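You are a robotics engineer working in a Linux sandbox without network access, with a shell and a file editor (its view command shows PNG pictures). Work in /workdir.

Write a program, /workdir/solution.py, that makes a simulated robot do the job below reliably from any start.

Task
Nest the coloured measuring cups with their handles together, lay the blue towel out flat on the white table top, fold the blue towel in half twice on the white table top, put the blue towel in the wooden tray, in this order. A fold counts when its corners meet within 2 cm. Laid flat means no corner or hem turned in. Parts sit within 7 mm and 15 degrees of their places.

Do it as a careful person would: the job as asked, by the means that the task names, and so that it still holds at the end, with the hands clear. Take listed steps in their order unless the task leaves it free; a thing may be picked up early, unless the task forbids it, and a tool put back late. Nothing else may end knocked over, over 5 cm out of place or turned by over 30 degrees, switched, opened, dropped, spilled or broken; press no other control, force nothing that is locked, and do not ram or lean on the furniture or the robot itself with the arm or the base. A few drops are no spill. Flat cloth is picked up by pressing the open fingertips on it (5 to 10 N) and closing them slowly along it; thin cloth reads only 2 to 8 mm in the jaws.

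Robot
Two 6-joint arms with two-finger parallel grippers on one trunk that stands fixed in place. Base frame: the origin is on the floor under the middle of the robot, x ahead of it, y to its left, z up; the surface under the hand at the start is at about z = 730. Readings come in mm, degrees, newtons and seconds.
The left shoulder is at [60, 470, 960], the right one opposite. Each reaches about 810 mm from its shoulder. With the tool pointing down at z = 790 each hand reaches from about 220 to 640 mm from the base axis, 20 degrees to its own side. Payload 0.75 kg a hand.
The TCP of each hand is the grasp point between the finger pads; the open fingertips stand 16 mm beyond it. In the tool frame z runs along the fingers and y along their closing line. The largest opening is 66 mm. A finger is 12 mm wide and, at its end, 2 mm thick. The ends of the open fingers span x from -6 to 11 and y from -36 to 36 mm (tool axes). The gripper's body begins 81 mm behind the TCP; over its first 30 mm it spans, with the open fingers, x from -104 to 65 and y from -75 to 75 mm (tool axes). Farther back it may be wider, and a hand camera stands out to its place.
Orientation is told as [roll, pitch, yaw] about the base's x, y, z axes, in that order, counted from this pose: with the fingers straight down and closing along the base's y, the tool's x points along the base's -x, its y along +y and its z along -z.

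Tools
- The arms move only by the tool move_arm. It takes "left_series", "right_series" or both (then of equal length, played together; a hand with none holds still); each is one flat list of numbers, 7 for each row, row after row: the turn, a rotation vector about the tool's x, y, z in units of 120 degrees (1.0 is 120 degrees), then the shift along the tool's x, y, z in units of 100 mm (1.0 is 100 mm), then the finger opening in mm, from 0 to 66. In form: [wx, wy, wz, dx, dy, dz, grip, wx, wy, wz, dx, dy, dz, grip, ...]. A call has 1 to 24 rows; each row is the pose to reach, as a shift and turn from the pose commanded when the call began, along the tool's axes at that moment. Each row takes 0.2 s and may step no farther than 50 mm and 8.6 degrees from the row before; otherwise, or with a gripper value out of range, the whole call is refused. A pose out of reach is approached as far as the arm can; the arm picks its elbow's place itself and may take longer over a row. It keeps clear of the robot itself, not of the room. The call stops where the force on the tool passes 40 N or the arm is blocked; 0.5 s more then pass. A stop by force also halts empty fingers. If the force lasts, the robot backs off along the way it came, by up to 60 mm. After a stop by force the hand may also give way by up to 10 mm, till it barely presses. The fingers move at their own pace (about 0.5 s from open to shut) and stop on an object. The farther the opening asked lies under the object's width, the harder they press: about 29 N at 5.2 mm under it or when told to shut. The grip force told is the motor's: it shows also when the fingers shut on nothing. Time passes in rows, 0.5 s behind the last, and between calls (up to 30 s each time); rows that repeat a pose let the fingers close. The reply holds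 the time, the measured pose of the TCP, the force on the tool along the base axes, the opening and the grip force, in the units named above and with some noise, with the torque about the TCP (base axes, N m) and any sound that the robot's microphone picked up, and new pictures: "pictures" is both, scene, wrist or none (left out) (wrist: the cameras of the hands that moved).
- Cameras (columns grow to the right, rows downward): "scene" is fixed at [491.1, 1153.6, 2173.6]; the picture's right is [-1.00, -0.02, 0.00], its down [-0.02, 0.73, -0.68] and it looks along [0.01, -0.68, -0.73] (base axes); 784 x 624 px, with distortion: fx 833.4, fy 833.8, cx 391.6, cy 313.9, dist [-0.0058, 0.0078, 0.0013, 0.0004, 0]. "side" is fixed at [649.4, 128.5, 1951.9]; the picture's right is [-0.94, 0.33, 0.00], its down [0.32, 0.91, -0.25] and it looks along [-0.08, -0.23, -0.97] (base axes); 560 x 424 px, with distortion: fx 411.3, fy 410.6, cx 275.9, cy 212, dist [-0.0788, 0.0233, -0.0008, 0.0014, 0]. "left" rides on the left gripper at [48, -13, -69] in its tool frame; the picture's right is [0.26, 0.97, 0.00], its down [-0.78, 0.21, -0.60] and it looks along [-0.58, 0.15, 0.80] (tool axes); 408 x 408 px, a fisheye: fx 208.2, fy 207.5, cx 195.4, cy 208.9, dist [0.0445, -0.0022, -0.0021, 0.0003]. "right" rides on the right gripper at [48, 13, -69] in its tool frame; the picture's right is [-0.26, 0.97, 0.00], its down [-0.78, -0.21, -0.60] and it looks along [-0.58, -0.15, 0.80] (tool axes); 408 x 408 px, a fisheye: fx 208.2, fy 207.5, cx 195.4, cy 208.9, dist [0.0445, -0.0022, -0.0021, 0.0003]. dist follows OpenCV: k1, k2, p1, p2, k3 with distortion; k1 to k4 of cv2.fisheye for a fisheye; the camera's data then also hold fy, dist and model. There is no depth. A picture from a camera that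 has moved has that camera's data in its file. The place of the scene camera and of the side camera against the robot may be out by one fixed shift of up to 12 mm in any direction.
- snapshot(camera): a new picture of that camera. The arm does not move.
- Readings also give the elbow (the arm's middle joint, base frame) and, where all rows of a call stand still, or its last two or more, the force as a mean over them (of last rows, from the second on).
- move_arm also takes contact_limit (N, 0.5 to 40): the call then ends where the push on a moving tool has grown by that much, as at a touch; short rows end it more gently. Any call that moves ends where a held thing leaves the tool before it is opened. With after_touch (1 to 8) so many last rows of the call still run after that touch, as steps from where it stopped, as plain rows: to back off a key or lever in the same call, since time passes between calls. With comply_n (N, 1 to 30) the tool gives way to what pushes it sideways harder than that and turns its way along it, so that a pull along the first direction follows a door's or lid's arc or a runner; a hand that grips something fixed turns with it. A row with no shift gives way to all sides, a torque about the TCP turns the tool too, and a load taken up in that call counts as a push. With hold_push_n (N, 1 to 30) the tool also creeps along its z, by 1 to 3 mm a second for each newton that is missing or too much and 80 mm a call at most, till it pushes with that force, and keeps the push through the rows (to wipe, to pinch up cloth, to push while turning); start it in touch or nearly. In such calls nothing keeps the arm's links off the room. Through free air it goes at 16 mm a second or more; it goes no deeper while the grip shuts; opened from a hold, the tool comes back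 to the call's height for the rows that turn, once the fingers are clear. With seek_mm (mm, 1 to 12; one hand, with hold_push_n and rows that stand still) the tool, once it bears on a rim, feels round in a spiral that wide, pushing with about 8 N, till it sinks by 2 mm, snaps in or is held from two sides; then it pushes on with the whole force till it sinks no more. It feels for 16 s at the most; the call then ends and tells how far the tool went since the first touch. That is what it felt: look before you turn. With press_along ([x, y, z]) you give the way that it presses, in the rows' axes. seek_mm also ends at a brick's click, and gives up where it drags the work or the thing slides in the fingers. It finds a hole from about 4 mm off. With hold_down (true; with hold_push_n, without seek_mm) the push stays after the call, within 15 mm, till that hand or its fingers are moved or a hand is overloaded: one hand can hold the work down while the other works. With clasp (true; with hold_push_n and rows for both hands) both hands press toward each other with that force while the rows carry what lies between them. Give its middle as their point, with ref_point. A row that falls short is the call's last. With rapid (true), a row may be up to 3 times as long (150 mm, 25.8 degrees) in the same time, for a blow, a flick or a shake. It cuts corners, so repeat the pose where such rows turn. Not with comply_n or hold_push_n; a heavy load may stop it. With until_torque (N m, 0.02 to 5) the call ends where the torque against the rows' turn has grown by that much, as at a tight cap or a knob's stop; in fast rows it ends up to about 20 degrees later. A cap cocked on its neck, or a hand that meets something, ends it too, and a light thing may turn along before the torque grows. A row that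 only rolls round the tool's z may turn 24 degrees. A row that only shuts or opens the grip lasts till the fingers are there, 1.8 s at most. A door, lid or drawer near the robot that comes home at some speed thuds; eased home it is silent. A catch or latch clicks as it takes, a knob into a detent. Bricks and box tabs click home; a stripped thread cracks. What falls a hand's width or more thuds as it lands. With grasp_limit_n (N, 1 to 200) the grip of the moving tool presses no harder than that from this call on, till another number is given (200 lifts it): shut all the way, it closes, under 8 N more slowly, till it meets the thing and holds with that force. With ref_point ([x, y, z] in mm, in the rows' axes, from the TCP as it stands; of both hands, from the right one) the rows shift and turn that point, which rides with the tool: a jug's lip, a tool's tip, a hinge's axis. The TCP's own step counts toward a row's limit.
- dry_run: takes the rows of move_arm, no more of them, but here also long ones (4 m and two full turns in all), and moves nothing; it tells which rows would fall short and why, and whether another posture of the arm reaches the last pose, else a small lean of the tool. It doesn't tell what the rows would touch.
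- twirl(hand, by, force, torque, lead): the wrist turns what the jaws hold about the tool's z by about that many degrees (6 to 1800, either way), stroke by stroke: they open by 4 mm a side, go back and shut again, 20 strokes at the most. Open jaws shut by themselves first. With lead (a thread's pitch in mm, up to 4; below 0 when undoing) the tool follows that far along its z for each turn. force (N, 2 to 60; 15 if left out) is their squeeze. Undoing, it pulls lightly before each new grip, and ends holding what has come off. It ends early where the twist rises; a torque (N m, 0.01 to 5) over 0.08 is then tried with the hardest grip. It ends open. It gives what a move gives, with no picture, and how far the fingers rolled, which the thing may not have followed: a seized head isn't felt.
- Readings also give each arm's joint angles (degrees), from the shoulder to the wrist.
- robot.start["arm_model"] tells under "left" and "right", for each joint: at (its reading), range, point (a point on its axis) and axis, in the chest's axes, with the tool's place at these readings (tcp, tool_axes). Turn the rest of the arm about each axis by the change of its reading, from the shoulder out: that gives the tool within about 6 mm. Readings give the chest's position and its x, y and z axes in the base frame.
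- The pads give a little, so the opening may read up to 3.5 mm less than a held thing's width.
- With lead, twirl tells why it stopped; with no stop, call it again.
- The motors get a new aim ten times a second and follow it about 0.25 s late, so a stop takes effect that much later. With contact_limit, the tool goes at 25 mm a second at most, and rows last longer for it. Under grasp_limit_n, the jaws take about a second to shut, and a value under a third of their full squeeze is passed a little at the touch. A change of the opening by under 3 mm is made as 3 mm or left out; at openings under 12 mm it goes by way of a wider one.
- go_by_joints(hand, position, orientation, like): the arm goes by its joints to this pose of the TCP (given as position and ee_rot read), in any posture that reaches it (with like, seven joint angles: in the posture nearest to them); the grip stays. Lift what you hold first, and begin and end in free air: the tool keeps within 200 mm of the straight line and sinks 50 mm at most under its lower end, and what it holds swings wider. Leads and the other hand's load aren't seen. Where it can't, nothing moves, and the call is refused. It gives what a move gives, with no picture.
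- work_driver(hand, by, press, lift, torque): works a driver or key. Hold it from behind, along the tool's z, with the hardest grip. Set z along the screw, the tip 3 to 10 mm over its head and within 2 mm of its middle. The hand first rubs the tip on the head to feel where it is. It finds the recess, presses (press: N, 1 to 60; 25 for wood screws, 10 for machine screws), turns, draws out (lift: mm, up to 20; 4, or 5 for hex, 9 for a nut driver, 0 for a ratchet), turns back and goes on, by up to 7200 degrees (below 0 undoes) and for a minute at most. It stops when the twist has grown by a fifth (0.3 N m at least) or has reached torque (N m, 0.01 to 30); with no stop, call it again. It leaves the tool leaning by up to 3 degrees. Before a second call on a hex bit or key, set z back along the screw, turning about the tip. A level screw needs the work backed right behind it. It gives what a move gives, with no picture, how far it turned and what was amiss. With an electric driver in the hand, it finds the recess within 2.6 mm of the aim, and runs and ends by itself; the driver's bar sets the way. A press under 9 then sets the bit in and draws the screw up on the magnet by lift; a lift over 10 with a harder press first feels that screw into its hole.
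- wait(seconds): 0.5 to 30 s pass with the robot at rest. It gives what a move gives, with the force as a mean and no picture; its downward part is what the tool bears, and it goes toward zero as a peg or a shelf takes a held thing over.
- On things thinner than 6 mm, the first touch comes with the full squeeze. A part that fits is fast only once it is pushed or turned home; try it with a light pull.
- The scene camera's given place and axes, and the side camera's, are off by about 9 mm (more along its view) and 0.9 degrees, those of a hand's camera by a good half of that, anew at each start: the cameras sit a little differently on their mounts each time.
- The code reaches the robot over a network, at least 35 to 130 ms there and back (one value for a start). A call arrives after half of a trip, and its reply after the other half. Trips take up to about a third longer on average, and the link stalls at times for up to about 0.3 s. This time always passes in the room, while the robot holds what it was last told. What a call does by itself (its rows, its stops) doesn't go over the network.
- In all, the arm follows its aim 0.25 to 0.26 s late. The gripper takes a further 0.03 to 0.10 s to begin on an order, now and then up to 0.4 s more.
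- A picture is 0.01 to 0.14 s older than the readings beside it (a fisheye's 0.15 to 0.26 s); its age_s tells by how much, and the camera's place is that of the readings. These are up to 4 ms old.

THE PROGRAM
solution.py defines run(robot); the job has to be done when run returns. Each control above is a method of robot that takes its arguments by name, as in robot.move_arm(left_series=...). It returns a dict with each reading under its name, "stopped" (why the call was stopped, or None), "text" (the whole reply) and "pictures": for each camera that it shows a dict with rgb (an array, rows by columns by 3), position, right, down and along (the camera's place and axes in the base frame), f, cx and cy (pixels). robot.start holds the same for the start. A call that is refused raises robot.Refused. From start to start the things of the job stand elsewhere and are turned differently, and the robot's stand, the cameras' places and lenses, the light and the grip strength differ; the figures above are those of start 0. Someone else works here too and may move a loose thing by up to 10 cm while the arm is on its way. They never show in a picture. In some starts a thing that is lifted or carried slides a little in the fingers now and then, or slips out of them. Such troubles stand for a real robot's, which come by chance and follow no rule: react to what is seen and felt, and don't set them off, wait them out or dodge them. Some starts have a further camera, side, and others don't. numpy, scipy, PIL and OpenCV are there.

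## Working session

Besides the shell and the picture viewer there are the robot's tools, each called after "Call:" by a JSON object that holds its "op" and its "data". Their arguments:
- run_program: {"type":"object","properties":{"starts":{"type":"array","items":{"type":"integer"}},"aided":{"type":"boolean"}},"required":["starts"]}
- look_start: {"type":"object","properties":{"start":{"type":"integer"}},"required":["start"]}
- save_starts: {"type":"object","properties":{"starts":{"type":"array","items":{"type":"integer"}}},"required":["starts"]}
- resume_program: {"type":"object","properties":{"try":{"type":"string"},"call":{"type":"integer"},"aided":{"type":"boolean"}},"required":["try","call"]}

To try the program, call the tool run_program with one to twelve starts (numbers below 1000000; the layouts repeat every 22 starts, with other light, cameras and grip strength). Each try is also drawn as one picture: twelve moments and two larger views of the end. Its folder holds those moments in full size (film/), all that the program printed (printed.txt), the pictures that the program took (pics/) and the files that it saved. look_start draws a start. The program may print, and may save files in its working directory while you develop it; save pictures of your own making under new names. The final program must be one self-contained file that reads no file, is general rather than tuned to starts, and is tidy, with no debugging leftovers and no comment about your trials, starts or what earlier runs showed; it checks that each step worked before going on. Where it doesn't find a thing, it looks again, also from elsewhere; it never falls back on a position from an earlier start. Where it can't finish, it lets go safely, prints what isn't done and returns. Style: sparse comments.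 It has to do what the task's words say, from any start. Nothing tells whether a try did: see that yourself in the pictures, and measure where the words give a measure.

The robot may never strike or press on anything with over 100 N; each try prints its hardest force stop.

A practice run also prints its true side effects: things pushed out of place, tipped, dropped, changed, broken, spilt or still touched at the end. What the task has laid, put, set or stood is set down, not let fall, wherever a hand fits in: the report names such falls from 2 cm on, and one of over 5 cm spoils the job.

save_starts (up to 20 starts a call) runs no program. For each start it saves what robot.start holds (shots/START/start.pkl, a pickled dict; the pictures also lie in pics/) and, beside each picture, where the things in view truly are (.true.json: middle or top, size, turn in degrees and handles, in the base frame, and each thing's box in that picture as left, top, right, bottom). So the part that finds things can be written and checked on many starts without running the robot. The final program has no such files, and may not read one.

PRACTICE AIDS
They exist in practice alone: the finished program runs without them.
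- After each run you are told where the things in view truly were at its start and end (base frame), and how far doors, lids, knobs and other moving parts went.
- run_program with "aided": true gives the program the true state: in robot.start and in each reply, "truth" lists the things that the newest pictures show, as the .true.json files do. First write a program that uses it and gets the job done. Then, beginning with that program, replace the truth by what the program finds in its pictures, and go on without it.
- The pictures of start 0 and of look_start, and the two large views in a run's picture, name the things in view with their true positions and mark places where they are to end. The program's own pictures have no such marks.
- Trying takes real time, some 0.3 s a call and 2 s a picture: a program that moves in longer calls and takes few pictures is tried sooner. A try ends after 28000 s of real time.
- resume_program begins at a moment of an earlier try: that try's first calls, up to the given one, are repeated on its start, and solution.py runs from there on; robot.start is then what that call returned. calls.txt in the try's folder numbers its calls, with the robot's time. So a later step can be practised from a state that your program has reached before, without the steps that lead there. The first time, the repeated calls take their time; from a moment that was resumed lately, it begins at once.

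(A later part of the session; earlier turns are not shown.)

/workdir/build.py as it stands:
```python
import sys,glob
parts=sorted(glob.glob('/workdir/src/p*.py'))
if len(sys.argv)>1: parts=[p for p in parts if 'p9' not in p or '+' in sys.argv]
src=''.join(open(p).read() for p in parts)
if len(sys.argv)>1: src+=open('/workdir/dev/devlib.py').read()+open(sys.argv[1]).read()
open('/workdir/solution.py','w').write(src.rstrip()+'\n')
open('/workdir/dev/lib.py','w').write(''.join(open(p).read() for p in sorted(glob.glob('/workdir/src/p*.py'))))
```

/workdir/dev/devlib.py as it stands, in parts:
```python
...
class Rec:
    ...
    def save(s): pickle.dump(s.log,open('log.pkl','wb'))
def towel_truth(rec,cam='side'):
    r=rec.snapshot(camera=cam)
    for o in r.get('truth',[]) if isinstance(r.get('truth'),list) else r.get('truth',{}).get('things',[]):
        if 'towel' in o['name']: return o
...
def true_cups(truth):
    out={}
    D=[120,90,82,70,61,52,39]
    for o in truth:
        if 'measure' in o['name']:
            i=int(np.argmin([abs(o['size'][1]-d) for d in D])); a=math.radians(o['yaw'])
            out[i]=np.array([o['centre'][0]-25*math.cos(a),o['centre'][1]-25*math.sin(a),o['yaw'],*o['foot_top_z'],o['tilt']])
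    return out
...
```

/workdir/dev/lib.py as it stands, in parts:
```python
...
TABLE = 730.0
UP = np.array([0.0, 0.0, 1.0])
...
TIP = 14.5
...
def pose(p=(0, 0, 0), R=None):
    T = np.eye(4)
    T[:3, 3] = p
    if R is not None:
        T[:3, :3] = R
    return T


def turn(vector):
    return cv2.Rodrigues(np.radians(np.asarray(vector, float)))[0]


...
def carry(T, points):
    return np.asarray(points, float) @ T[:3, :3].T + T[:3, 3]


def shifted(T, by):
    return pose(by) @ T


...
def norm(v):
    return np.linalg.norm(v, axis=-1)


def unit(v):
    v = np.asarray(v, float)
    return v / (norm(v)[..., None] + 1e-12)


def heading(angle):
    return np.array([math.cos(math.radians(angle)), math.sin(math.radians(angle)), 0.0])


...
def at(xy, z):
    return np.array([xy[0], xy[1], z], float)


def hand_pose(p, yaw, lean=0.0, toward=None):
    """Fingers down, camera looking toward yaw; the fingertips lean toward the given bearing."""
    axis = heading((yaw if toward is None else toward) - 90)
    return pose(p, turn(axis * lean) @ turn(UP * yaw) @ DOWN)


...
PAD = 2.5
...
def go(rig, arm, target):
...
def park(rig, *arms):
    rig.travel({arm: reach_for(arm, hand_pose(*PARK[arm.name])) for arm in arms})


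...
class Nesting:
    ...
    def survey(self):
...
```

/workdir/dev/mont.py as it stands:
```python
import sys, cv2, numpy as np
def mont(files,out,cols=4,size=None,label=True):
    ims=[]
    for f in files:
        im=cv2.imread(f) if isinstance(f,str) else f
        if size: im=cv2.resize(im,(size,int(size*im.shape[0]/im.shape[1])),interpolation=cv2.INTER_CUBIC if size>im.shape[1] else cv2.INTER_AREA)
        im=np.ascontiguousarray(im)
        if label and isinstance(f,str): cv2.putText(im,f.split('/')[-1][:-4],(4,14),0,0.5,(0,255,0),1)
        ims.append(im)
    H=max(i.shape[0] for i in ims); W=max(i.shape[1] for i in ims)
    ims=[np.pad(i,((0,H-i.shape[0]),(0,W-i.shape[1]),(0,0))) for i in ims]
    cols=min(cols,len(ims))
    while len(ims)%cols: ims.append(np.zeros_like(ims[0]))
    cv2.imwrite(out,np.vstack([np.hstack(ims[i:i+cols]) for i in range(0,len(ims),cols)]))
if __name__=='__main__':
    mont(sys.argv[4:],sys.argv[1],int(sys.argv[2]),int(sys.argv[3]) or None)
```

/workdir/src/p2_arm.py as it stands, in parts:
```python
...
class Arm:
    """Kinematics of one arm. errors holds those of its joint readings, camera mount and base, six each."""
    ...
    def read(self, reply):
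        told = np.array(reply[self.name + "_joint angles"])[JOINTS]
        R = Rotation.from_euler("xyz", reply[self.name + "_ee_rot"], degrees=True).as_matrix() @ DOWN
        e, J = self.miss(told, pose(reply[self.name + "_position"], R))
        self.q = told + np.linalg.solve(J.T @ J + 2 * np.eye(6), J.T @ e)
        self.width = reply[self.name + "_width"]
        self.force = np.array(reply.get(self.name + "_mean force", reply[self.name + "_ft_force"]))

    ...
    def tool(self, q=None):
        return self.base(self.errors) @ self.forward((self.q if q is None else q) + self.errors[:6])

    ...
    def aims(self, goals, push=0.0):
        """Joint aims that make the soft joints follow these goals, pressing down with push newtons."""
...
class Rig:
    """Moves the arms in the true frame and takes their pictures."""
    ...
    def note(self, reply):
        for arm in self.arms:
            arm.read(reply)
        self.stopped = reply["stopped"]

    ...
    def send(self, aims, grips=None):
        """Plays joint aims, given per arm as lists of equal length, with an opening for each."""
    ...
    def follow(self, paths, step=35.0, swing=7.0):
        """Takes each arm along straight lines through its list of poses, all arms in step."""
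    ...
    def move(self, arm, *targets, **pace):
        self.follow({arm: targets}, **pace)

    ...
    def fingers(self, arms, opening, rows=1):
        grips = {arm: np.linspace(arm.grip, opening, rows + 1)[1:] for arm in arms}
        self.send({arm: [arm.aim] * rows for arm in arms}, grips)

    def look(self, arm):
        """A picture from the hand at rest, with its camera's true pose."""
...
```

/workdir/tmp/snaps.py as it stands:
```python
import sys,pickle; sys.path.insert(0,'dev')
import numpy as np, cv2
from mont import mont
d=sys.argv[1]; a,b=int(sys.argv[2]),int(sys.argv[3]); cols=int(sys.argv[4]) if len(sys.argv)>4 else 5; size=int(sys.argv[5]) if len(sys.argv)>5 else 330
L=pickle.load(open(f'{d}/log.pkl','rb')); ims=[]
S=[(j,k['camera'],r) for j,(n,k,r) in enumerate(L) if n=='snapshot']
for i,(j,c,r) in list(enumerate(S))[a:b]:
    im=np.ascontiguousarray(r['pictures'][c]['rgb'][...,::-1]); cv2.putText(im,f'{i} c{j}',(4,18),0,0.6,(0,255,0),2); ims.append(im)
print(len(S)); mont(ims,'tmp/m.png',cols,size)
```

```bash
cd /workdir && cat >> dev/devlib.py <<'E'
def restore(rec,path):
    d=pickle.load(open(path,'rb'))
    rig=Rig.__new__(Rig); rig.robot=rec; rig.stopped=None; rig.arms=[]
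    for a in d['arms']:
        arm=Arm.__new__(Arm); arm.__dict__.update(a); rig.arms.append(arm)
    rig.left,rig.right=rig.arms
    return rig,d
def gauge(run):
    d=pickle.load(open(f'/workdir/runs/{run}/survey.pkl','rb')); s=int(run.split('start')[1])%22
    import json,glob
    tr={}
    for f in glob.glob(f'/workdir/shots/{s}/pics/*.true.json'):
        t=json.load(open(f)); tr.update(true_cups(t['things'] if isinstance(t,dict) else t))
    ks=[k for k in tr if d['cups'][k]['pose'] is not None]
    A=np.array([tr[k][:2] for k in ks]); B=np.array([d['cups'][k]['pose'][:2,3] for k in ks])
    a,b=A-A.mean(0),B-B.mean(0); th=math.atan2((a[:,0]*b[:,1]-a[:,1]*b[:,0]).sum(),(a*b).sum())
    G=pose((0,0,0),turn(UP*math.degrees(th))); G[:2,3]=B.mean(0)-G[:2,:2]@A.mean(0)
    return G
def tw(rec,G,label='',cam='side'):
    o=towel_truth(rec,cam)
    if o is None: print(label,'towel not in view'); return None
    c=carry(G,o['own_corners']); print(label,'call',len(rec.log)-1,c.round().astype(int).tolist(),'open',o['lies_open'],'top',o['top_z'],{k:v for k,v in o.items() if k not in('name','centre','corners','top_z','own_corners','lies_open','box')} or ''); return c
def keep_rig(rig,name='state.pkl',**extra):
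    pickle.dump(dict(arms=[a.__dict__ for a in rig.arms],**extra),open(name,'wb'))
E
cat > dev/e4.py <<'E'

def pinch(rig,poses,opening=40,depth=2,rows=10):
    for a in poses: a.grip=opening
    rig.follow({a:[shifted(T,UP*40),shifted(T,UP*12)] for a,T in poses.items()},step=20)
    rig.follow({a:[shifted(T,-UP*depth)] for a,T in poses.items()},step=4)
    for a,T in poses.items(): print(' pressed',a.name,a.tool()[:3,3]-T[:3,3],a.force)
    rig.fingers(list(poses),0,rows)
    for a,T in poses.items(): print(' shut',a.name,a.tool()[:3,3]-T[:3,3],a.force,a.width)
    rig.follow({a:[shifted(T,UP*30)] for a,T in poses.items()},step=8)
    for a,T in poses.items(): print(' lifted',a.name,a.force,a.width)
def run(robot):
    rec=Rec(robot)
    try:
        rig,_=restore(rec,'/workdir/runs/010_start0/state.pkl'); G=gauge('010_start0'); L,R=rig.arms
        c=tw(rec,G)
        for place in [((430,-220,900),0,0),((480,-330,880),90,0),((490,-120,880),-90,0),((400,-220,830),0,30)]:
            go(rig,R,hand_pose(*place)); rig.look(R)
        TR=hand_pose(at(c[1][:2]+[4,22],TABLE),90)@pose((-PAD,0,-TIP))
        go(rig,R,shifted(TR,UP*80)); rig.look(R)
        pinch(rig,{R:TR}); rig.look(R); tw(rec,G,'grab')
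        rig.move(R,shifted(TR,UP*100)); rig.look(R); tw(rec,G,'100')
        rig.move(R,hand_pose((400,-200,950),90)); rig.look(R); tw(rec,G,'950')
        rig.move(R,hand_pose((380,-150,1060),60,30)); rig.look(R); tw(rec,G,'1060')
        go(rig,L,hand_pose((380,120,900),-90,60)); rig.look(L); rec.snapshot(camera='scene')
        keep_rig(rig)
    finally: rec.save()
E
python3 build.py dev/e4.py
```

```text
(no output)
```

Call:
{"op": "resume_program", "data": {"try": "010_start0", "call": 235, "aided": true}}

```text
start 0: the program ran to its end; ended at 371 s after 39 calls; force stops 0; side effects: checked towel is still touched; picture: runs/011_start0/film.png
truly, at the start (base frame, mm): plastic measure middle [636.0, 111.0, 753.0], turned 6.0 degrees; plastic measure middle [681.0, -105.0, 753.0], turned 37.0 degrees; plastic measure middle [308.0, 231.0, 753.0], turned -155.0 degrees; plastic measure middle [350.0, 98.0, 752.0], turned 174.0 degrees; plastic measure middle [545.0, 270.0, 752.0], turned 146.0 degrees; plastic measure middle [519.0, -9.0, 752.0], turned -3.0 degrees; plastic measure middle [337.0, -41.0, 751.0], turned 172.0 degrees; blue towel middle [505.0, -223.0, 758.0], its own corners [[544.0, -225.0, 731.0], [477.0, -349.0, 731.0], [553.0, -265.0, 731.0], [487.0, -93.0, 731.0]], 18% lying open; white table top top [595.0, -190.0, 730.0], turned 90.0 degrees; wooden tray top [555.0, -499.0, 736.0], turned -93.0 degrees
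truly, at the end (base frame, mm): plastic measure middle [452.0, 262.0, 753.0], turned 81.0 degrees; plastic measure middle [448.0, 263.0, 757.0], turned 85.0 degrees; plastic measure middle [450.0, 265.0, 761.0], turned 82.0 degrees; plastic measure middle [452.0, 267.0, 764.0], turned 79.0 degrees; plastic measure middle [452.0, 270.0, 768.0], turned 79.0 degrees; plastic measure middle [453.0, 270.0, 771.0], turned 79.0 degrees; plastic measure middle [451.0, 272.0, 775.0], turned 81.0 degrees; blue towel middle [422.0, -151.0, 821.0], its own corners [[413.0, -275.0, 731.0], [375.0, -159.0, 1042.0], [327.0, -136.0, 778.0], [493.0, -90.0, 731.0]], 19% lying open; white table top top [595.0, -190.0, 730.0], turned 90.0 degrees; wooden tray top [555.0, -499.0, 736.0], turned -93.0 degrees
 call 1 [[540, -224, 731], [474, -348, 731], [549, -264, 731], [483, -92, 731]] open 0.18 top 810.0 
 pressed right [3.8 2.4 3.4] [-6.5 -1.4  7.9]
 shut right [6.6 3.5 3.5] [-3.7 -1.6  7.3] 2.1
 lifted right [-0.5 -0.9 -3.7] 2.1
grab call 23 [[539, -225, 731], [477, -342, 765], [551, -263, 731], [483, -92, 731]] open 0.19 top 804.0 
100 call 27 [[539, -225, 731], [478, -344, 835], [551, -263, 731], [483, -92, 731]] open 0.19 top 835.0 
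950 call 31 [[521, -248, 731], [399, -218, 941], [511, -263, 753], [483, -92, 731]] open 0.18 top 941.0 
1060 call 35 [[409, -274, 731], [371, -158, 1041], [325, -124, 776], [489, -89, 731]] open 0.19 top 1042.0
```

```bash
cd /workdir && python3 tmp/snaps.py runs/011_start0 1 17 4 420
```

```text
16
```

View /workdir/tmp/m.png

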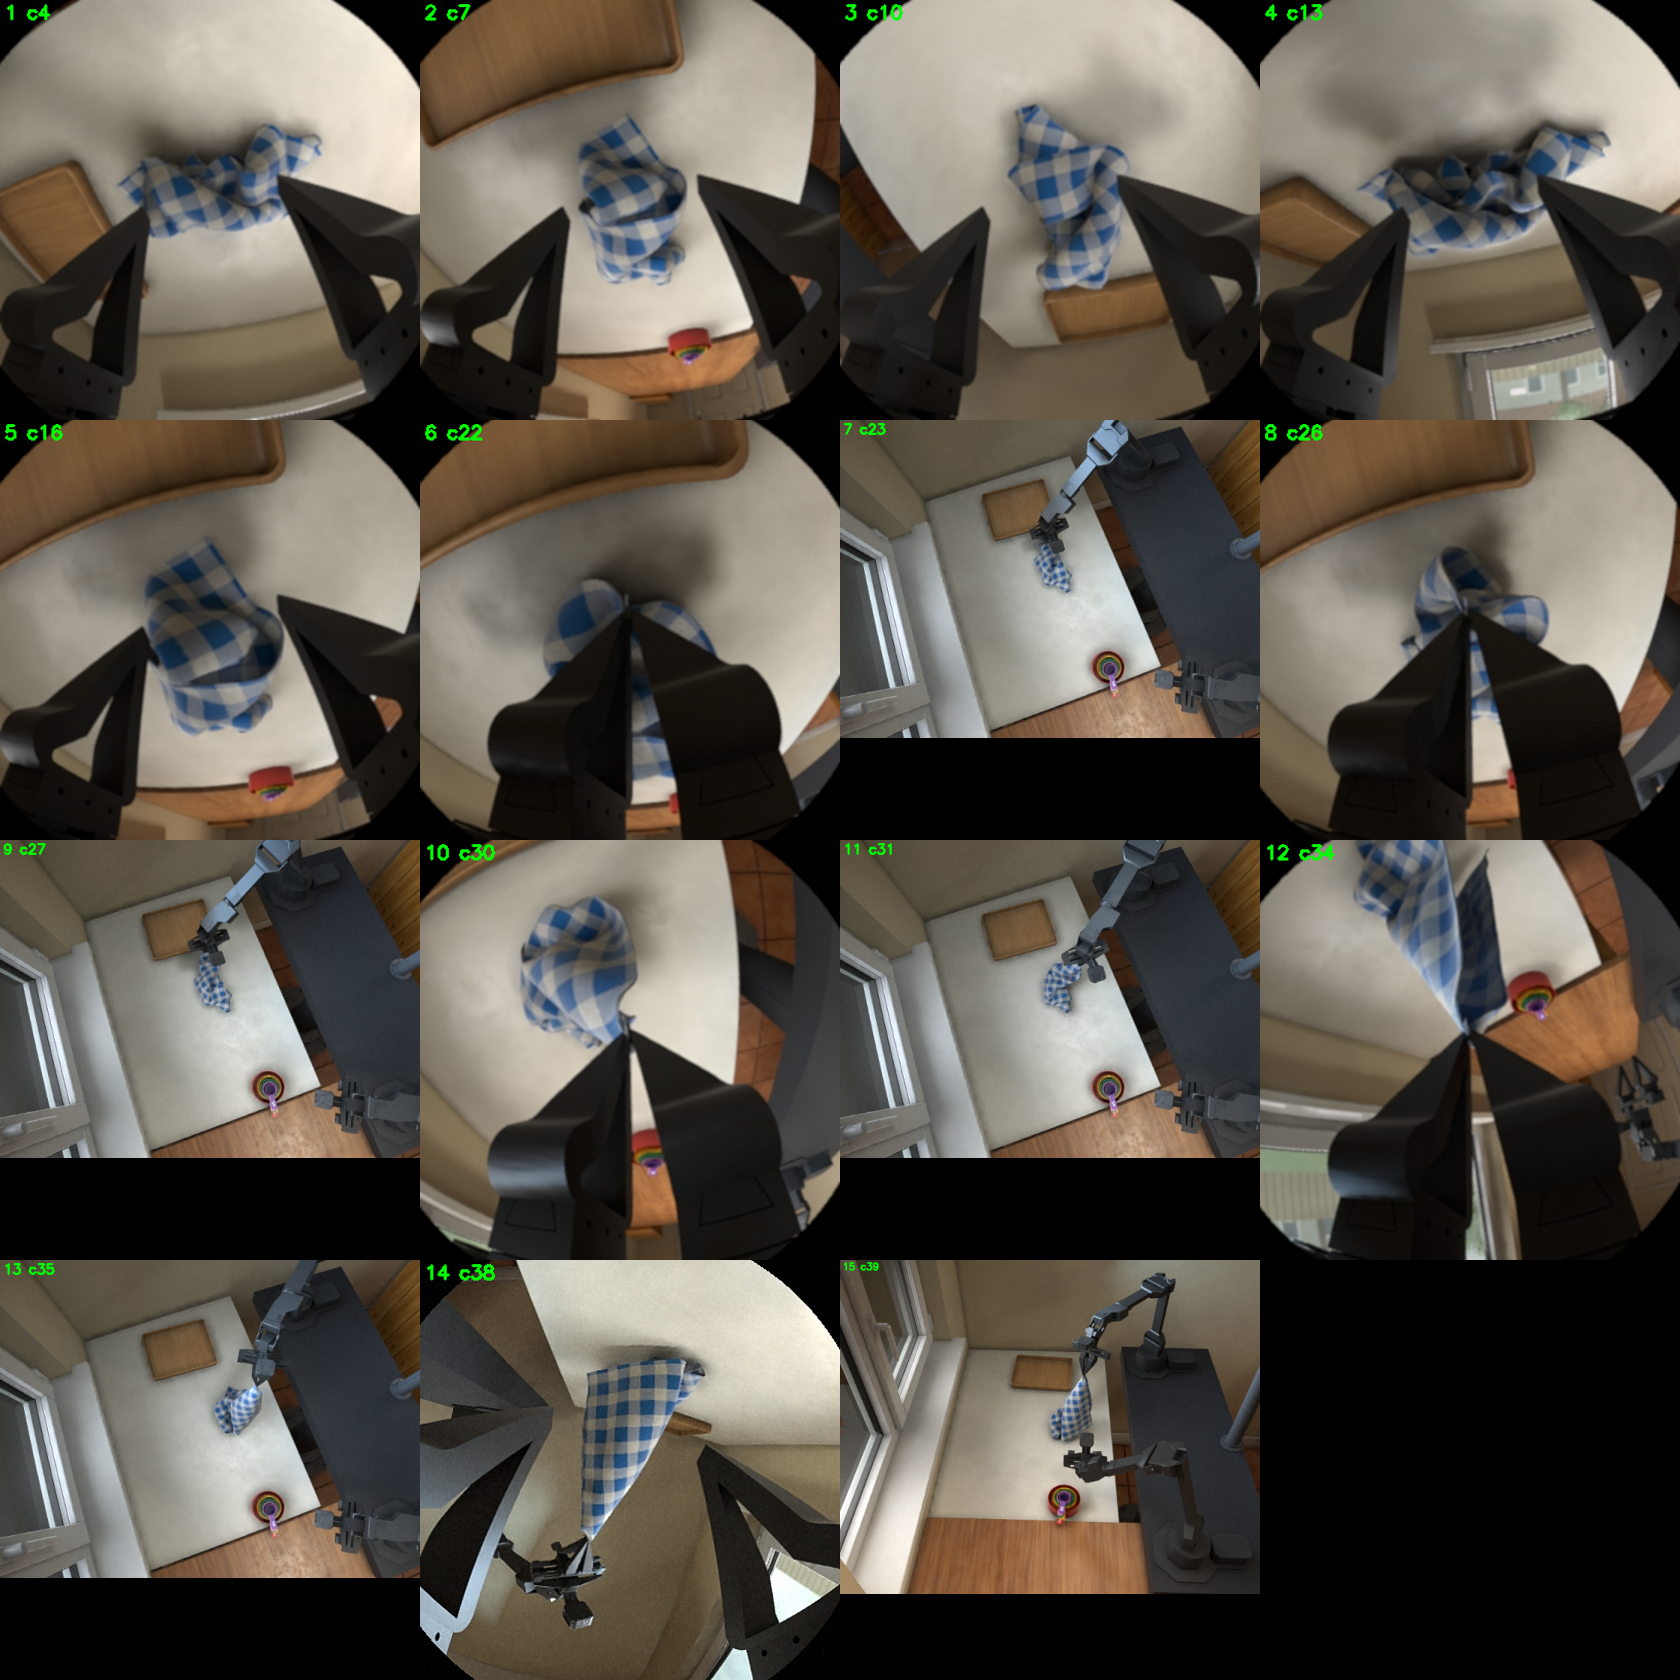

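```bash
cd /workdir && python3 - <<'E'
s=open('dev/e4.py').read()
open('dev/devlib.py','a').write(s[:s.index('def run')])
E
cat > dev/e5.py <<'E'

def run(robot):
    rec=Rec(robot)
    try:
        rig,_=restore(rec,'/workdir/runs/011_start0/state.pkl'); G=gauge('010_start0'); L,R=rig.arms
        def dist(c):
            if c is not None: print('   d',[(i,j,round(norm(c[i]-c[j]))) for i in range(4) for j in range(i)])
        go(rig,L,hand_pose((380,200,1000),-90,75))
        rig.move(R,hand_pose((420,-150,1140),50,45)); rig.look(L); dist(tw(rec,G,'1140'))
        rig.move(R,hand_pose((450,-150,1230),45,60)); rig.look(L); dist(tw(rec,G,'1230'))
        rig.move(R,hand_pose((450,-150,1300),45,75)); rig.look(L); dist(tw(rec,G,'1300')); rec.wait(seconds=3); dist(tw(rec,G,'1300','scene')); rig.look(R)
        keep_rig(rig)
    finally: rec.save()
E
python3 build.py dev/e5.py; tail -1 runs/011_start0/calls.txt
```

```text
274 371.1 s snapshot
```

Call:
{"op": "resume_program", "data": {"try": "011_start0", "call": 274, "aided": true}}

```text
start 0: the program ran to its end; ended at 386 s after 17 calls; force stops 0; side effects: checked towel is still touched; picture: runs/012_start0/film.png
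truly, at the start (base frame, mm): plastic measure middle [636.0, 111.0, 753.0], turned 6.0 degrees; plastic measure middle [681.0, -105.0, 753.0], turned 37.0 degrees; plastic measure middle [308.0, 231.0, 753.0], turned -155.0 degrees; plastic measure middle [350.0, 98.0, 752.0], turned 174.0 degrees; plastic measure middle [545.0, 270.0, 752.0], turned 146.0 degrees; plastic measure middle [519.0, -9.0, 752.0], turned -3.0 degrees; plastic measure middle [337.0, -41.0, 751.0], turned 172.0 degrees; blue towel middle [505.0, -223.0, 758.0], its own corners [[544.0, -225.0, 731.0], [477.0, -349.0, 731.0], [553.0, -265.0, 731.0], [487.0, -93.0, 731.0]], 18% lying open; white table top top [595.0, -190.0, 730.0], turned 90.0 degrees; wooden tray top [555.0, -499.0, 736.0], turned -93.0 degrees
truly, at the end (base frame, mm): plastic measure middle [452.0, 262.0, 753.0], turned 81.0 degrees; plastic measure middle [448.0, 263.0, 757.0], turned 85.0 degrees; plastic measure middle [450.0, 265.0, 761.0], turned 82.0 degrees; plastic measure middle [452.0, 267.0, 764.0], turned 79.0 degrees; plastic measure middle [452.0, 270.0, 768.0], turned 79.0 degrees; plastic measure middle [453.0, 270.0, 771.0], turned 79.0 degrees; plastic measure middle [451.0, 272.0, 775.0], turned 81.0 degrees; blue towel middle [478.0, -131.0, 1035.0], its own corners [[412.0, -91.0, 886.0], [454.0, -149.0, 1284.0], [447.0, -152.0, 1029.0], [537.0, -149.0, 795.0]], 14% lying open; white table top top [595.0, -190.0, 730.0], turned 90.0 degrees; wooden tray top [555.0, -499.0, 736.0], turned -93.0 degrees
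1140 call 5 [[342, -216, 731], [414, -156, 1121], [389, -167, 861], [489, -89, 731]] open 0.16 top 1123.0 
   d [(1, 0, 401), (2, 0, 147), (2, 1, 261), (3, 0, 194), (3, 1, 403), (3, 2, 182)]
1230 call 9 [[423, -91, 810], [447, -150, 1212], [437, -144, 950], [532, -169, 731]] open 0.14 top 1215.0 
   d [(1, 0, 407), (2, 0, 150), (2, 1, 262), (3, 0, 156), (3, 1, 489), (3, 2, 240)]
1300 call 13 [[409, -89, 883], [451, -147, 1281], [446, -149, 1026], [537, -138, 792]] open 0.13 top 1289.0 
   d [(1, 0, 404), (2, 0, 159), (2, 1, 255), (3, 0, 165), (3, 1, 497), (3, 2, 251)]
1300 call 15 [[404, -93, 885], [451, -147, 1284], [444, -152, 1029], [534, -143, 794]] open 0.14 top 1291.0 
   d [(1, 0, 405), (2, 0, 161), (2, 1, 255), (3, 0, 166), (3, 1, 497), (3, 2, 252)]
```

```bash
cd /workdir && python3 tmp/snaps.py runs/012_start0 0 17 3 560
```

```text
8
```

View /workdir/tmp/m.png

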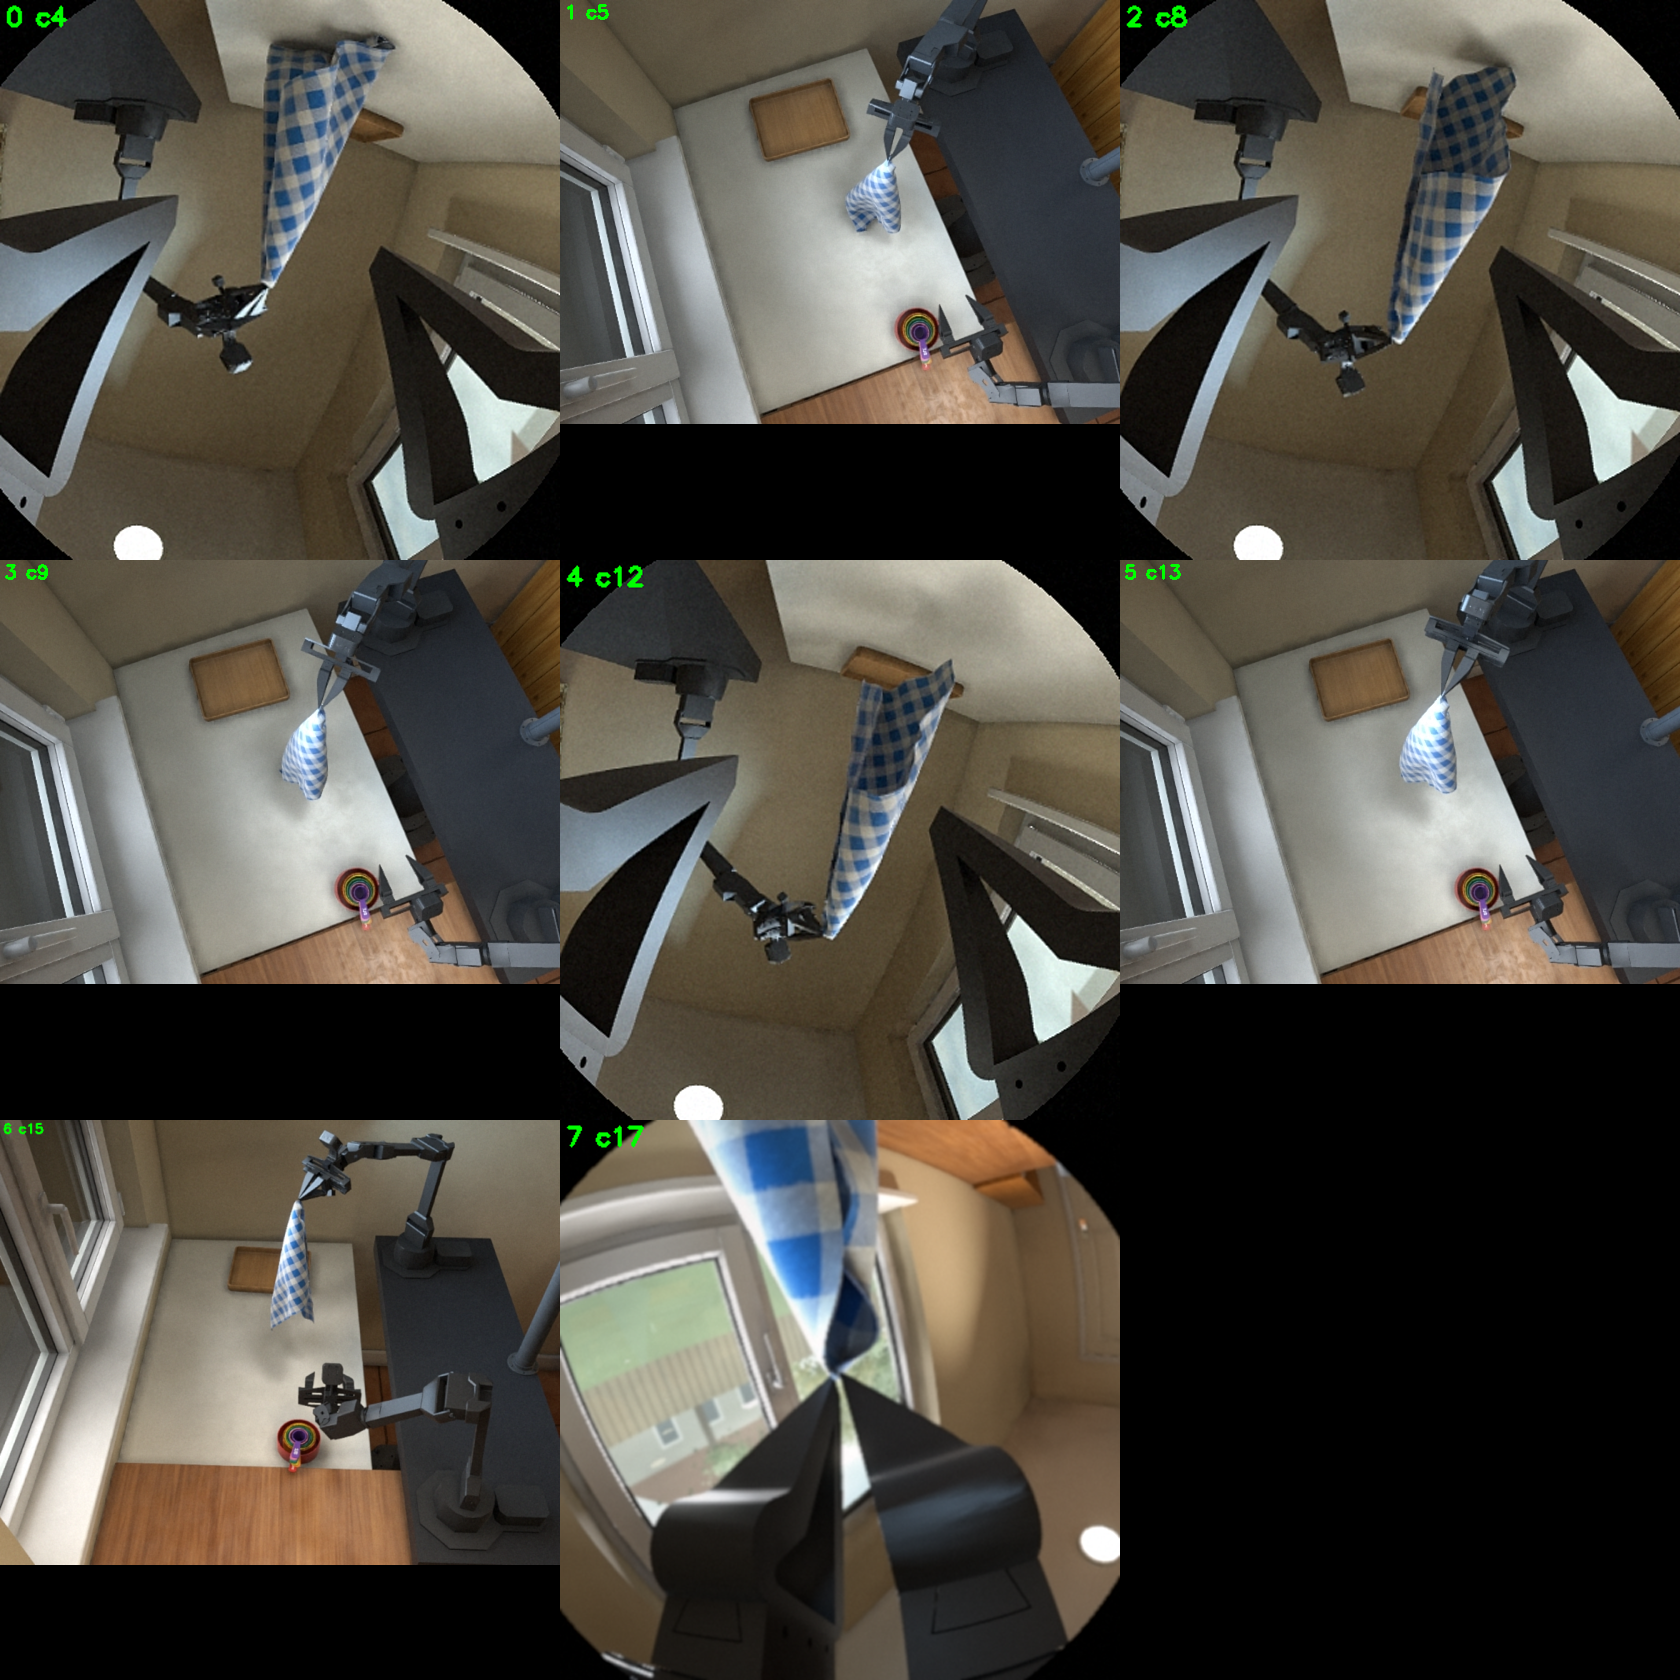

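```bash
cd /workdir && cat > dev/e5.py <<'E'

def tip_pose(xy,yaw,lean=0,toward=None): return hand_pose(at(xy,TABLE),yaw,lean,toward)@pose((-PAD,0,-TIP))
def run(robot):
    rec=Rec(robot)
    try:
        rig,_=restore(rec,'/workdir/runs/012_start0/state.pkl'); G=gauge('010_start0'); L,R=rig.arms
        print(L.limits.T)
        park(rig,L)
        rig.move(R,hand_pose((360,60,1270),60,80)); rec.wait(seconds=1); tw(rec,G,'up')
        rig.move(R,hand_pose((360,20,1200),60,70),hand_pose((360,-130,1100),60,55),hand_pose((360,-220,1030),60,40),step=20); c=tw(rec,G,'trail'); rec.snapshot(camera='scene')
        T=tip_pose(c[3][:2]+20*unit((c[1]-c[3])[:2]),-90)
        go(rig,L,shifted(T,UP*150)); rig.look(L)
        pinch(rig,{L:T}); rig.look(L); tw(rec,G,'grab')
        for w in (400,440,460,470,480):
            rig.follow({L:[hand_pose((330,-50+w/2,1020),-90,30)],R:[hand_pose((330,-50-w/2,1020),90,30)]},step=20); rig.note(rec.wait(seconds=1))
            print(w,L.force,R.force,norm(L.tool()[:3,3]-R.tool()[:3,3]),L.width,R.width)
        tw(rec,G,'stretched'); rec.snapshot(camera='scene'); rig.look(L); rig.look(R)
        keep_rig(rig)
    finally: rec.save()
E
python3 build.py dev/e5.py; tail -1 runs/012_start0/calls.txt
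```

```text
291 385.9 s snapshot
```

Call:
{"op": "resume_program", "data": {"try": "012_start0", "call": 291, "aided": true}}

```text
start 0: the program crashed; ended at 416 s after 14 calls; force stops 0; side effects: checked towel is still touched; picture: runs/013_start0/film.png
truly, at the start (base frame, mm): plastic measure middle [636.0, 111.0, 753.0], turned 6.0 degrees; plastic measure middle [681.0, -105.0, 753.0], turned 37.0 degrees; plastic measure middle [308.0, 231.0, 753.0], turned -155.0 degrees; plastic measure middle [350.0, 98.0, 752.0], turned 174.0 degrees; plastic measure middle [545.0, 270.0, 752.0], turned 146.0 degrees; plastic measure middle [519.0, -9.0, 752.0], turned -3.0 degrees; plastic measure middle [337.0, -41.0, 751.0], turned 172.0 degrees; blue towel middle [505.0, -223.0, 758.0], its own corners [[544.0, -225.0, 731.0], [477.0, -349.0, 731.0], [553.0, -265.0, 731.0], [487.0, -93.0, 731.0]], 18% lying open; white table top top [595.0, -190.0, 730.0], turned 90.0 degrees; wooden tray top [555.0, -499.0, 736.0], turned -93.0 degrees
truly, at the end (base frame, mm): plastic measure middle [452.0, 262.0, 753.0], turned 81.0 degrees; plastic measure middle [448.0, 263.0, 757.0], turned 85.0 degrees; plastic measure middle [450.0, 265.0, 761.0], turned 82.0 degrees; plastic measure middle [452.0, 267.0, 764.0], turned 79.0 degrees; plastic measure middle [452.0, 270.0, 768.0], turned 79.0 degrees; plastic measure middle [453.0, 270.0, 771.0], turned 79.0 degrees; plastic measure middle [451.0, 272.0, 775.0], turned 81.0 degrees; blue towel middle [399.0, -132.0, 804.0], its own corners [[304.0, -75.0, 731.0], [357.0, -231.0, 1012.0], [388.0, -181.0, 749.0], [424.0, 54.0, 731.0]], 26% lying open; white table top top [595.0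, -190.0, 730.0], turned 90.0 degrees; wooden tray top [555.0, -499.0, 736.0], turned -93.0 degrees; wooden tray middle [555.0, -499.0, 745.0], turned -93.0 degrees
[[-175. -104.    2. -175. -105. -175.]
 [ 175.   70.  178.  175.  126.  175.]]
up call 4 [[308, 109, 859], [360, 61, 1258], [352, 55, 1003], [432, 84, 767]] open 0.13 top 1265.0 
trail call 6 [[301, -74, 731], [354, -228, 1012], [387, -178, 749], [421, 55, 731]] open 0.27 top 1012.0 
 pressed left [ 1.5 -2.3  2.5] [-4.4  5.5  4.8]
 shut left [ 2.7 -4.3  2.4] [ 0.6 -0.4  8.2] 0.0
Traceback (most recent call last):
  File "solution.py", line 999, in run
    pinch(rig,{L:T}); rig.look(L); tw(rec,G,'grab')
    ~~~~~^^^^^^^^^^^
  File "solution.py", line 985, in pinch
    rig.follow({a:[shifted(T,UP*30)] for a,T in poses.items()},step=8)
    ~~~~~~~~~~^^^^^^^^^^^^^^^^^^^^^^^^^^^^^^^^^^^^^^^^^^^^^^^^^^^^^^^^
  File "solution.py", line 330, in follow
    self.send({arm: arm.aims(qs[1:]) for arm, qs in goals.items()})
    ~~~~~~~~~^^^^^^^^^^^^^^^^^^^^^^^^^^^^^^^^^^^^^^^^^^^^^^^^^^^^^^
  File "solution.py", line 313, in send
    self.check_stop(arms)
    ~~~~~~~~~~~~~~~^^^^^^
  File "solution.py", line 290, in check_stop
    raise Trouble(f"move stopped: {self.stopped}")
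<run_path>.Trouble: move stopped: stopped in row 4 (left hand): the held thing left the tool; the commanded pose is now the measured one
```

```bash
cd /workdir && python3 tmp/snaps.py runs/013_start0 0 17 2 700; python3 - <<'E'
import pickle
L=pickle.load(open('/workdir/runs/013_start0/log.pkl','rb'))
for n,k,r in L[-3:]: print(r['text'][:900]); print()
E
```

```text
4
t: 406.4
left_position: [421.0, 27.8, 747.4]
left_ee_rot: [-0.1, -3.3, -85.8]
left_ft_force: [-4.4, 5.5, 4.8]
left_torque: [0.15, 0.1, -0.01]
left_width: 39.5
left_grasp_force: 0.0
left_joint angles: [50.1, 58.4, 0.0, 55.1, 2.2, 63.9, -36.7]
left_elbow: [244.0, 250.0, 1066.0]
right_position: [364.8, -224.0, 1033.0]
right_ee_rot: [1.2, -41.7, 59.3]
right_ft_force: [3.3, 1.6, -1.3]
right_torque: [0.06, -0.08, -0.06]
right_width: 1.8
right_grasp_force: 18.4
right_joint angles: [28.3, -14.0, 0.0, 120.2, 32.6, 41.8, -49.8]
right_elbow: [47.0, -476.9, 1265.0]
left joints allow a turn about the tool's z of: [130.0, -210.0]
chest position: [0.1, 0.0, 959.9]
chest axes: [[1.0, 0.0, 0.0001], [0.0, 1.0, 0.0], [-0.0001, 0.0, 1.0]]

t: 413.9
left_position: [422.2, 25.7, 747.3]
left_ee_rot: [0.1, -3.5, -85.8]
left_ft_force: [1.6, -1.6, 7.9]
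left_mean force: [0.6, -0.38, 8.19]
left_torque: [0.21, 0.12, -0.02]
left_width: 0.0
left_grasp_force: 4.7
left_joint angles: [50.1, 58.7, 0.0, 54.6, 2.2, 63.9, -36.6]
left_elbow: [244.0, 249.9, 1065.0]
right_position: [364.2, -224.0, 1033.9]
right_ee_rot: [1.1, -41.8, 59.4]
right_ft_force: [2.6, 1.5, -0.6]
right_mean force: [3.17, 1.48, -1.59]
right_torque: [0.02, -0.05, -0.05]
right_width: 1.8
right_grasp_force: 17.8
right_joint angles: [28.4, -14.2, 0.0, 120.2, 32.6, 41.9, -49.8]
right_elbow: [46.0, -478.0, 1265.1]
left joints allow a turn about the tool's z of: [130.0, -210.0]
chest position: [0.0, 0.0, 959.9]
chest axes: [[1.0, 0.0, 0.0001], [0.0, 1.0, 0.0], [-0.0001, 0.0, 1.0]]

t: 415.8
left_position: [418.4, 28.7, 765.9]
left_ee_rot: [-0.9, -2.6, -85.8]
left_ft_force: [4.1, -5.3, -0.2]
left_torque: [0.15, 0.07, -0.01]
left_width: 0.0
left_grasp_force: 4.4
left_joint angles: [50.1, 56.7, 0.0, 54.7, 2.4, 67.0, -36.6]
left_elbow: [242.1, 252.0, 1075.0]
right_position: [364.1, -224.0, 1034.1]
right_ee_rot: [1.1, -41.8, 59.4]
right_ft_force: [-0.9, -0.3, -0.8]
right_torque: [0.04, 0.09, -0.03]
right_width: 1.8
right_grasp_force: 18.3
right_joint angles: [28.4, -14.2, 0.0, 120.2, 32.6, 41.9, -49.8]
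right_elbow: [46.0, -478.0, 1265.1]
left joints allow a turn about the tool's z of: [130.0, -210.0]
chest position: [0.1, 0.0, 959.9]
chest axes: [[1.0, 0.0, 0.0], [0.0, 1.0, 0.0], [0.0, 0.0, 1.0]]
stopped in row 4 (left hand): the held thing left the tool; the commanded pose is now the measured one
```

View /workdir/tmp/m.png

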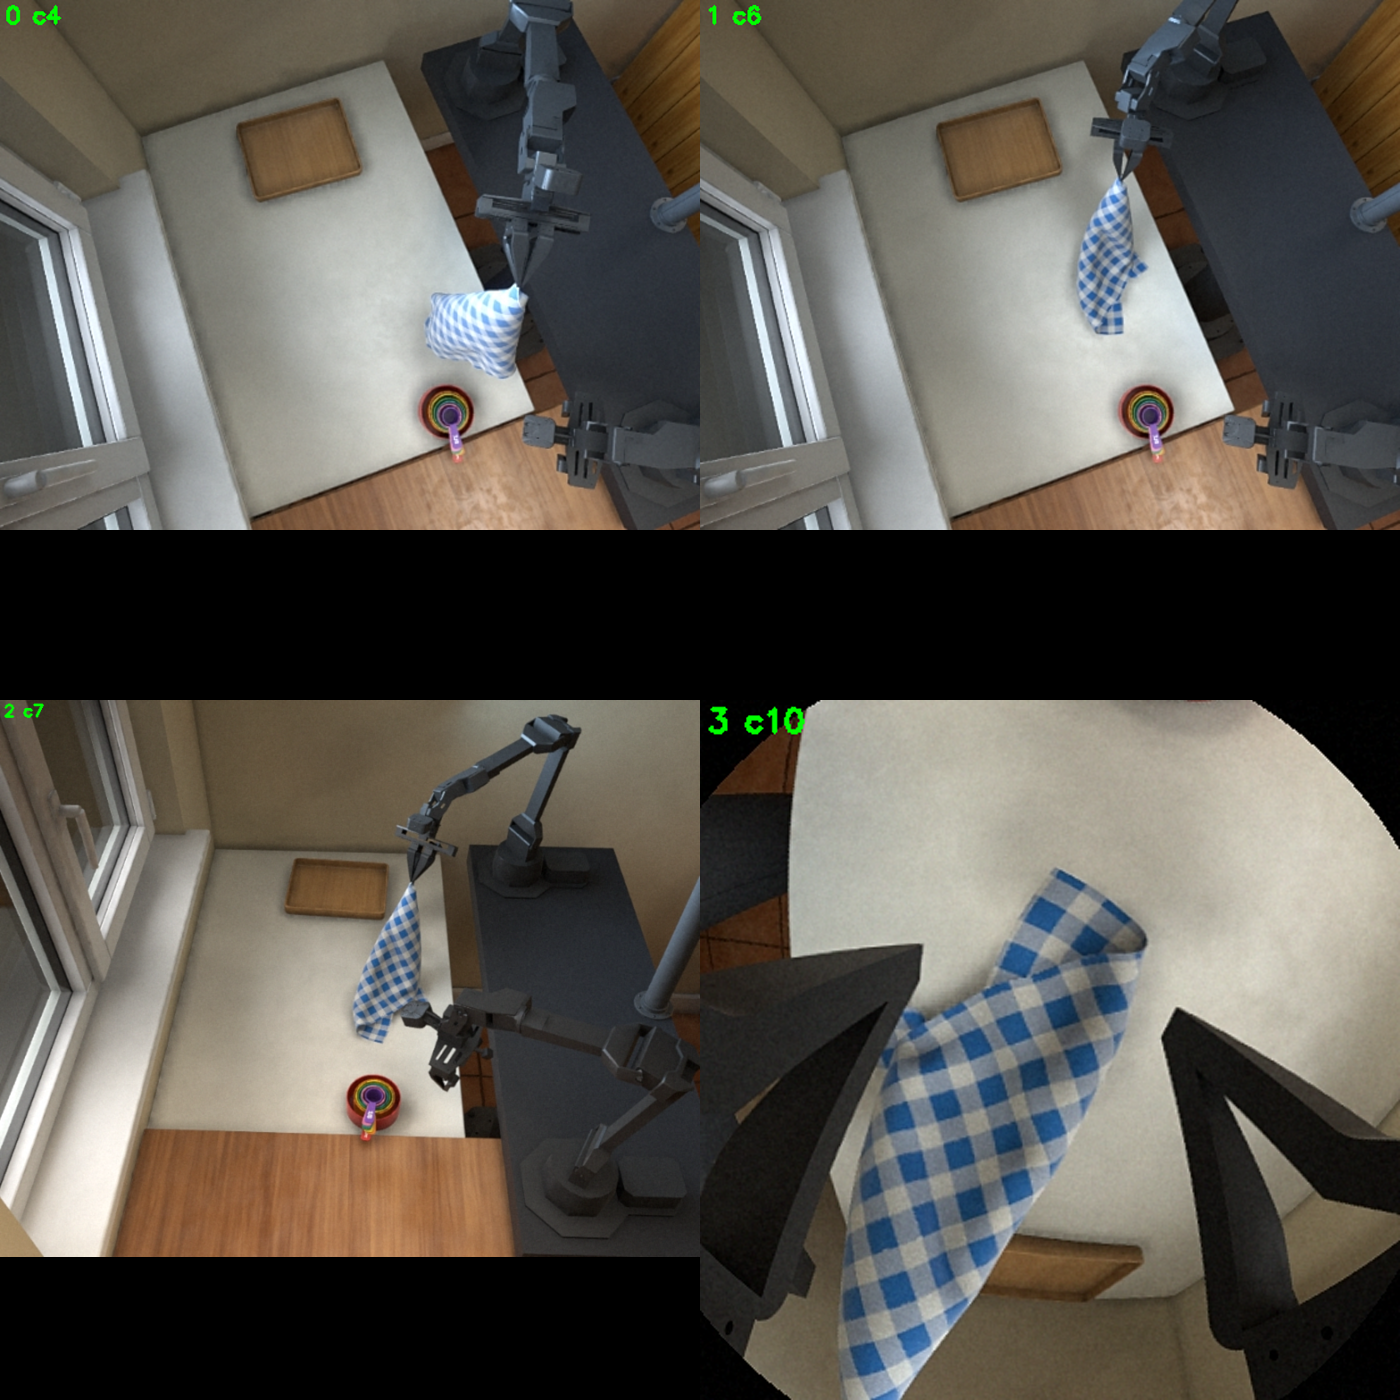

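```bash
cd /workdir && cat >> dev/devlib.py <<'E'
def tip_pose(xy,yaw,lean=0,toward=None): return hand_pose(at(xy,TABLE),yaw,lean,toward)@pose((-PAD,0,-TIP))
def pinch2(rig,poses,opening=40,push=7,rows=10,quiet=False):
    for a in poses: a.grip=opening
    rig.follow({a:[shifted(T,UP*40),shifted(T,UP*14)] for a,T in poses.items()},step=20)
    rig.follow({a:[shifted(T,UP*2)] for a,T in poses.items()},step=4)
    s=''.join(f' touch {a.name} {a.tool()[:3,3]-T[:3,3]} {a.force}' for a,T in poses.items())
    for a in poses: a.way=np.zeros(6)
    rig.send({a:[a.aims([a.goal],push*k/3)[0] for k in (1,2,3,3,3)] for a in poses})
    s+=''.join(f' pressed {a.tool()[:3,3]-T[:3,3]} {a.force}' for a,T in poses.items())
    rig.fingers(list(poses),0,rows)
    s+=''.join(f' shut {a.tool()[:3,3]-T[:3,3]} {a.force} w {a.width}' for a,T in poses.items())
    if not quiet: print(s)
    return all(a.width>0.7 for a in poses)
E
cat > dev/e5.py <<'E'

def run(robot):
    rec=Rec(robot)
    try:
        rig,_=restore(rec,'/workdir/runs/012_start0/state.pkl'); G=gauge('010_start0'); L,R=rig.arms
        park(rig,L)
        rig.move(R,hand_pose((360,60,1270),60,80)); rec.wait(seconds=1); tw(rec,G,'up')
        rig.move(R,hand_pose((360,20,1200),60,70),hand_pose((360,-130,1100),60,55),hand_pose((360,-220,1030),60,40),step=20); c=tw(rec,G,'trail')
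        go(rig,L,shifted(tip_pose(c[3][:2],-90),UP*100))
        for inset,opening,push in [(20,40,7),(20,40,12),(20,26,7),(28,40,7),(35,40,7),(35,66,7),(20,66,7),(14,40,7)]:
            T=tip_pose(c[3][:2]+inset*heading(-97)[:2],-97)
            print(inset,opening,push)
            ok=pinch2(rig,{L:T},opening,push); rig.look(L)
            rig.fingers([L],opening,6); rig.move(L,shifted(T,UP*60),step=15); rig.look(L)
            c=tw(rec,G,'after')
        keep_rig(rig)
    finally: rec.save()
E
python3 build.py dev/e5.py
```

```text
(no output)
```

Call:
{"op": "resume_program", "data": {"try": "012_start0", "call": 291, "aided": true}}

```text
start 0: the program crashed; ended at 409 s after 11 calls; force stops 0; side effects: checked towel is still touched; picture: runs/014_start0/film.png
truly, at the start (base frame, mm): plastic measure middle [636.0, 111.0, 753.0], turned 6.0 degrees; plastic measure middle [681.0, -105.0, 753.0], turned 37.0 degrees; plastic measure middle [308.0, 231.0, 753.0], turned -155.0 degrees; plastic measure middle [350.0, 98.0, 752.0], turned 174.0 degrees; plastic measure middle [545.0, 270.0, 752.0], turned 146.0 degrees; plastic measure middle [519.0, -9.0, 752.0], turned -3.0 degrees; plastic measure middle [337.0, -41.0, 751.0], turned 172.0 degrees; blue towel middle [505.0, -223.0, 758.0], its own corners [[544.0, -225.0, 731.0], [477.0, -349.0, 731.0], [553.0, -265.0, 731.0], [487.0, -93.0, 731.0]], 18% lying open; white table top top [595.0, -190.0, 730.0], turned 90.0 degrees; wooden tray top [555.0, -499.0, 736.0], turned -93.0 degrees
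truly, at the end (base frame, mm): plastic measure middle [452.0, 262.0, 753.0], turned 81.0 degrees; plastic measure middle [448.0, 263.0, 757.0], turned 85.0 degrees; plastic measure middle [450.0, 265.0, 761.0], turned 82.0 degrees; plastic measure middle [452.0, 267.0, 764.0], turned 79.0 degrees; plastic measure middle [452.0, 270.0, 768.0], turned 79.0 degrees; plastic measure middle [453.0, 270.0, 771.0], turned 79.0 degrees; plastic measure middle [451.0, 272.0, 775.0], turned 81.0 degrees; blue towel middle [393.0, -132.0, 802.0], its own corners [[287.0, -67.0, 731.0], [357.0, -230.0, 1012.0], [385.0, -176.0, 749.0], [427.0, 46.0, 731.0]], 28% lying open; white table top top [595.0, -190.0, 730.0], turned 90.0 degrees; wooden tray top [555.0, -499.0, 736.0], turned -93.0 degrees; wooden tray middle [555.0, -499.0, 745.0], turned -93.0 degrees
up call 4 [[308, 109, 859], [360, 61, 1257], [352, 55, 1002], [431, 85, 766]] open 0.13 top 1265.0 
trail call 6 [[283, -66, 731], [354, -229, 1011], [382, -174, 749], [420, 46, 731]] open 0.28 top 1011.0 
20 40 7
Traceback (most recent call last):
  File "solution.py", line 1012, in run
    ok=pinch2(rig,{L:T},opening,push); rig.look(L)
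  File "solution.py", line 996, in pinch2
    rig.fingers(list(poses),0,rows)
    ~~~~~~~~~~~^^^^^^^^^^^^^^^^^^^^
  File "solution.py", line 354, in fingers
    self.send({arm: [arm.aim] * rows for arm in arms}, grips)
    ~~~~~~~~~^^^^^^^^^^^^^^^^^^^^^^^^^^^^^^^^^^^^^^^^^^^^^^^^
  File "solution.py", line 313, in send
    self.check_stop(arms)
    ~~~~~~~~~~~~~~~^^^^^^
  File "solution.py", line 290, in check_stop
    raise Trouble(f"move stopped: {self.stopped}")
<run_path>.Trouble: move stopped: stopped in row 8 (left hand): the held thing left the tool; the commanded pose is now the measured one
```

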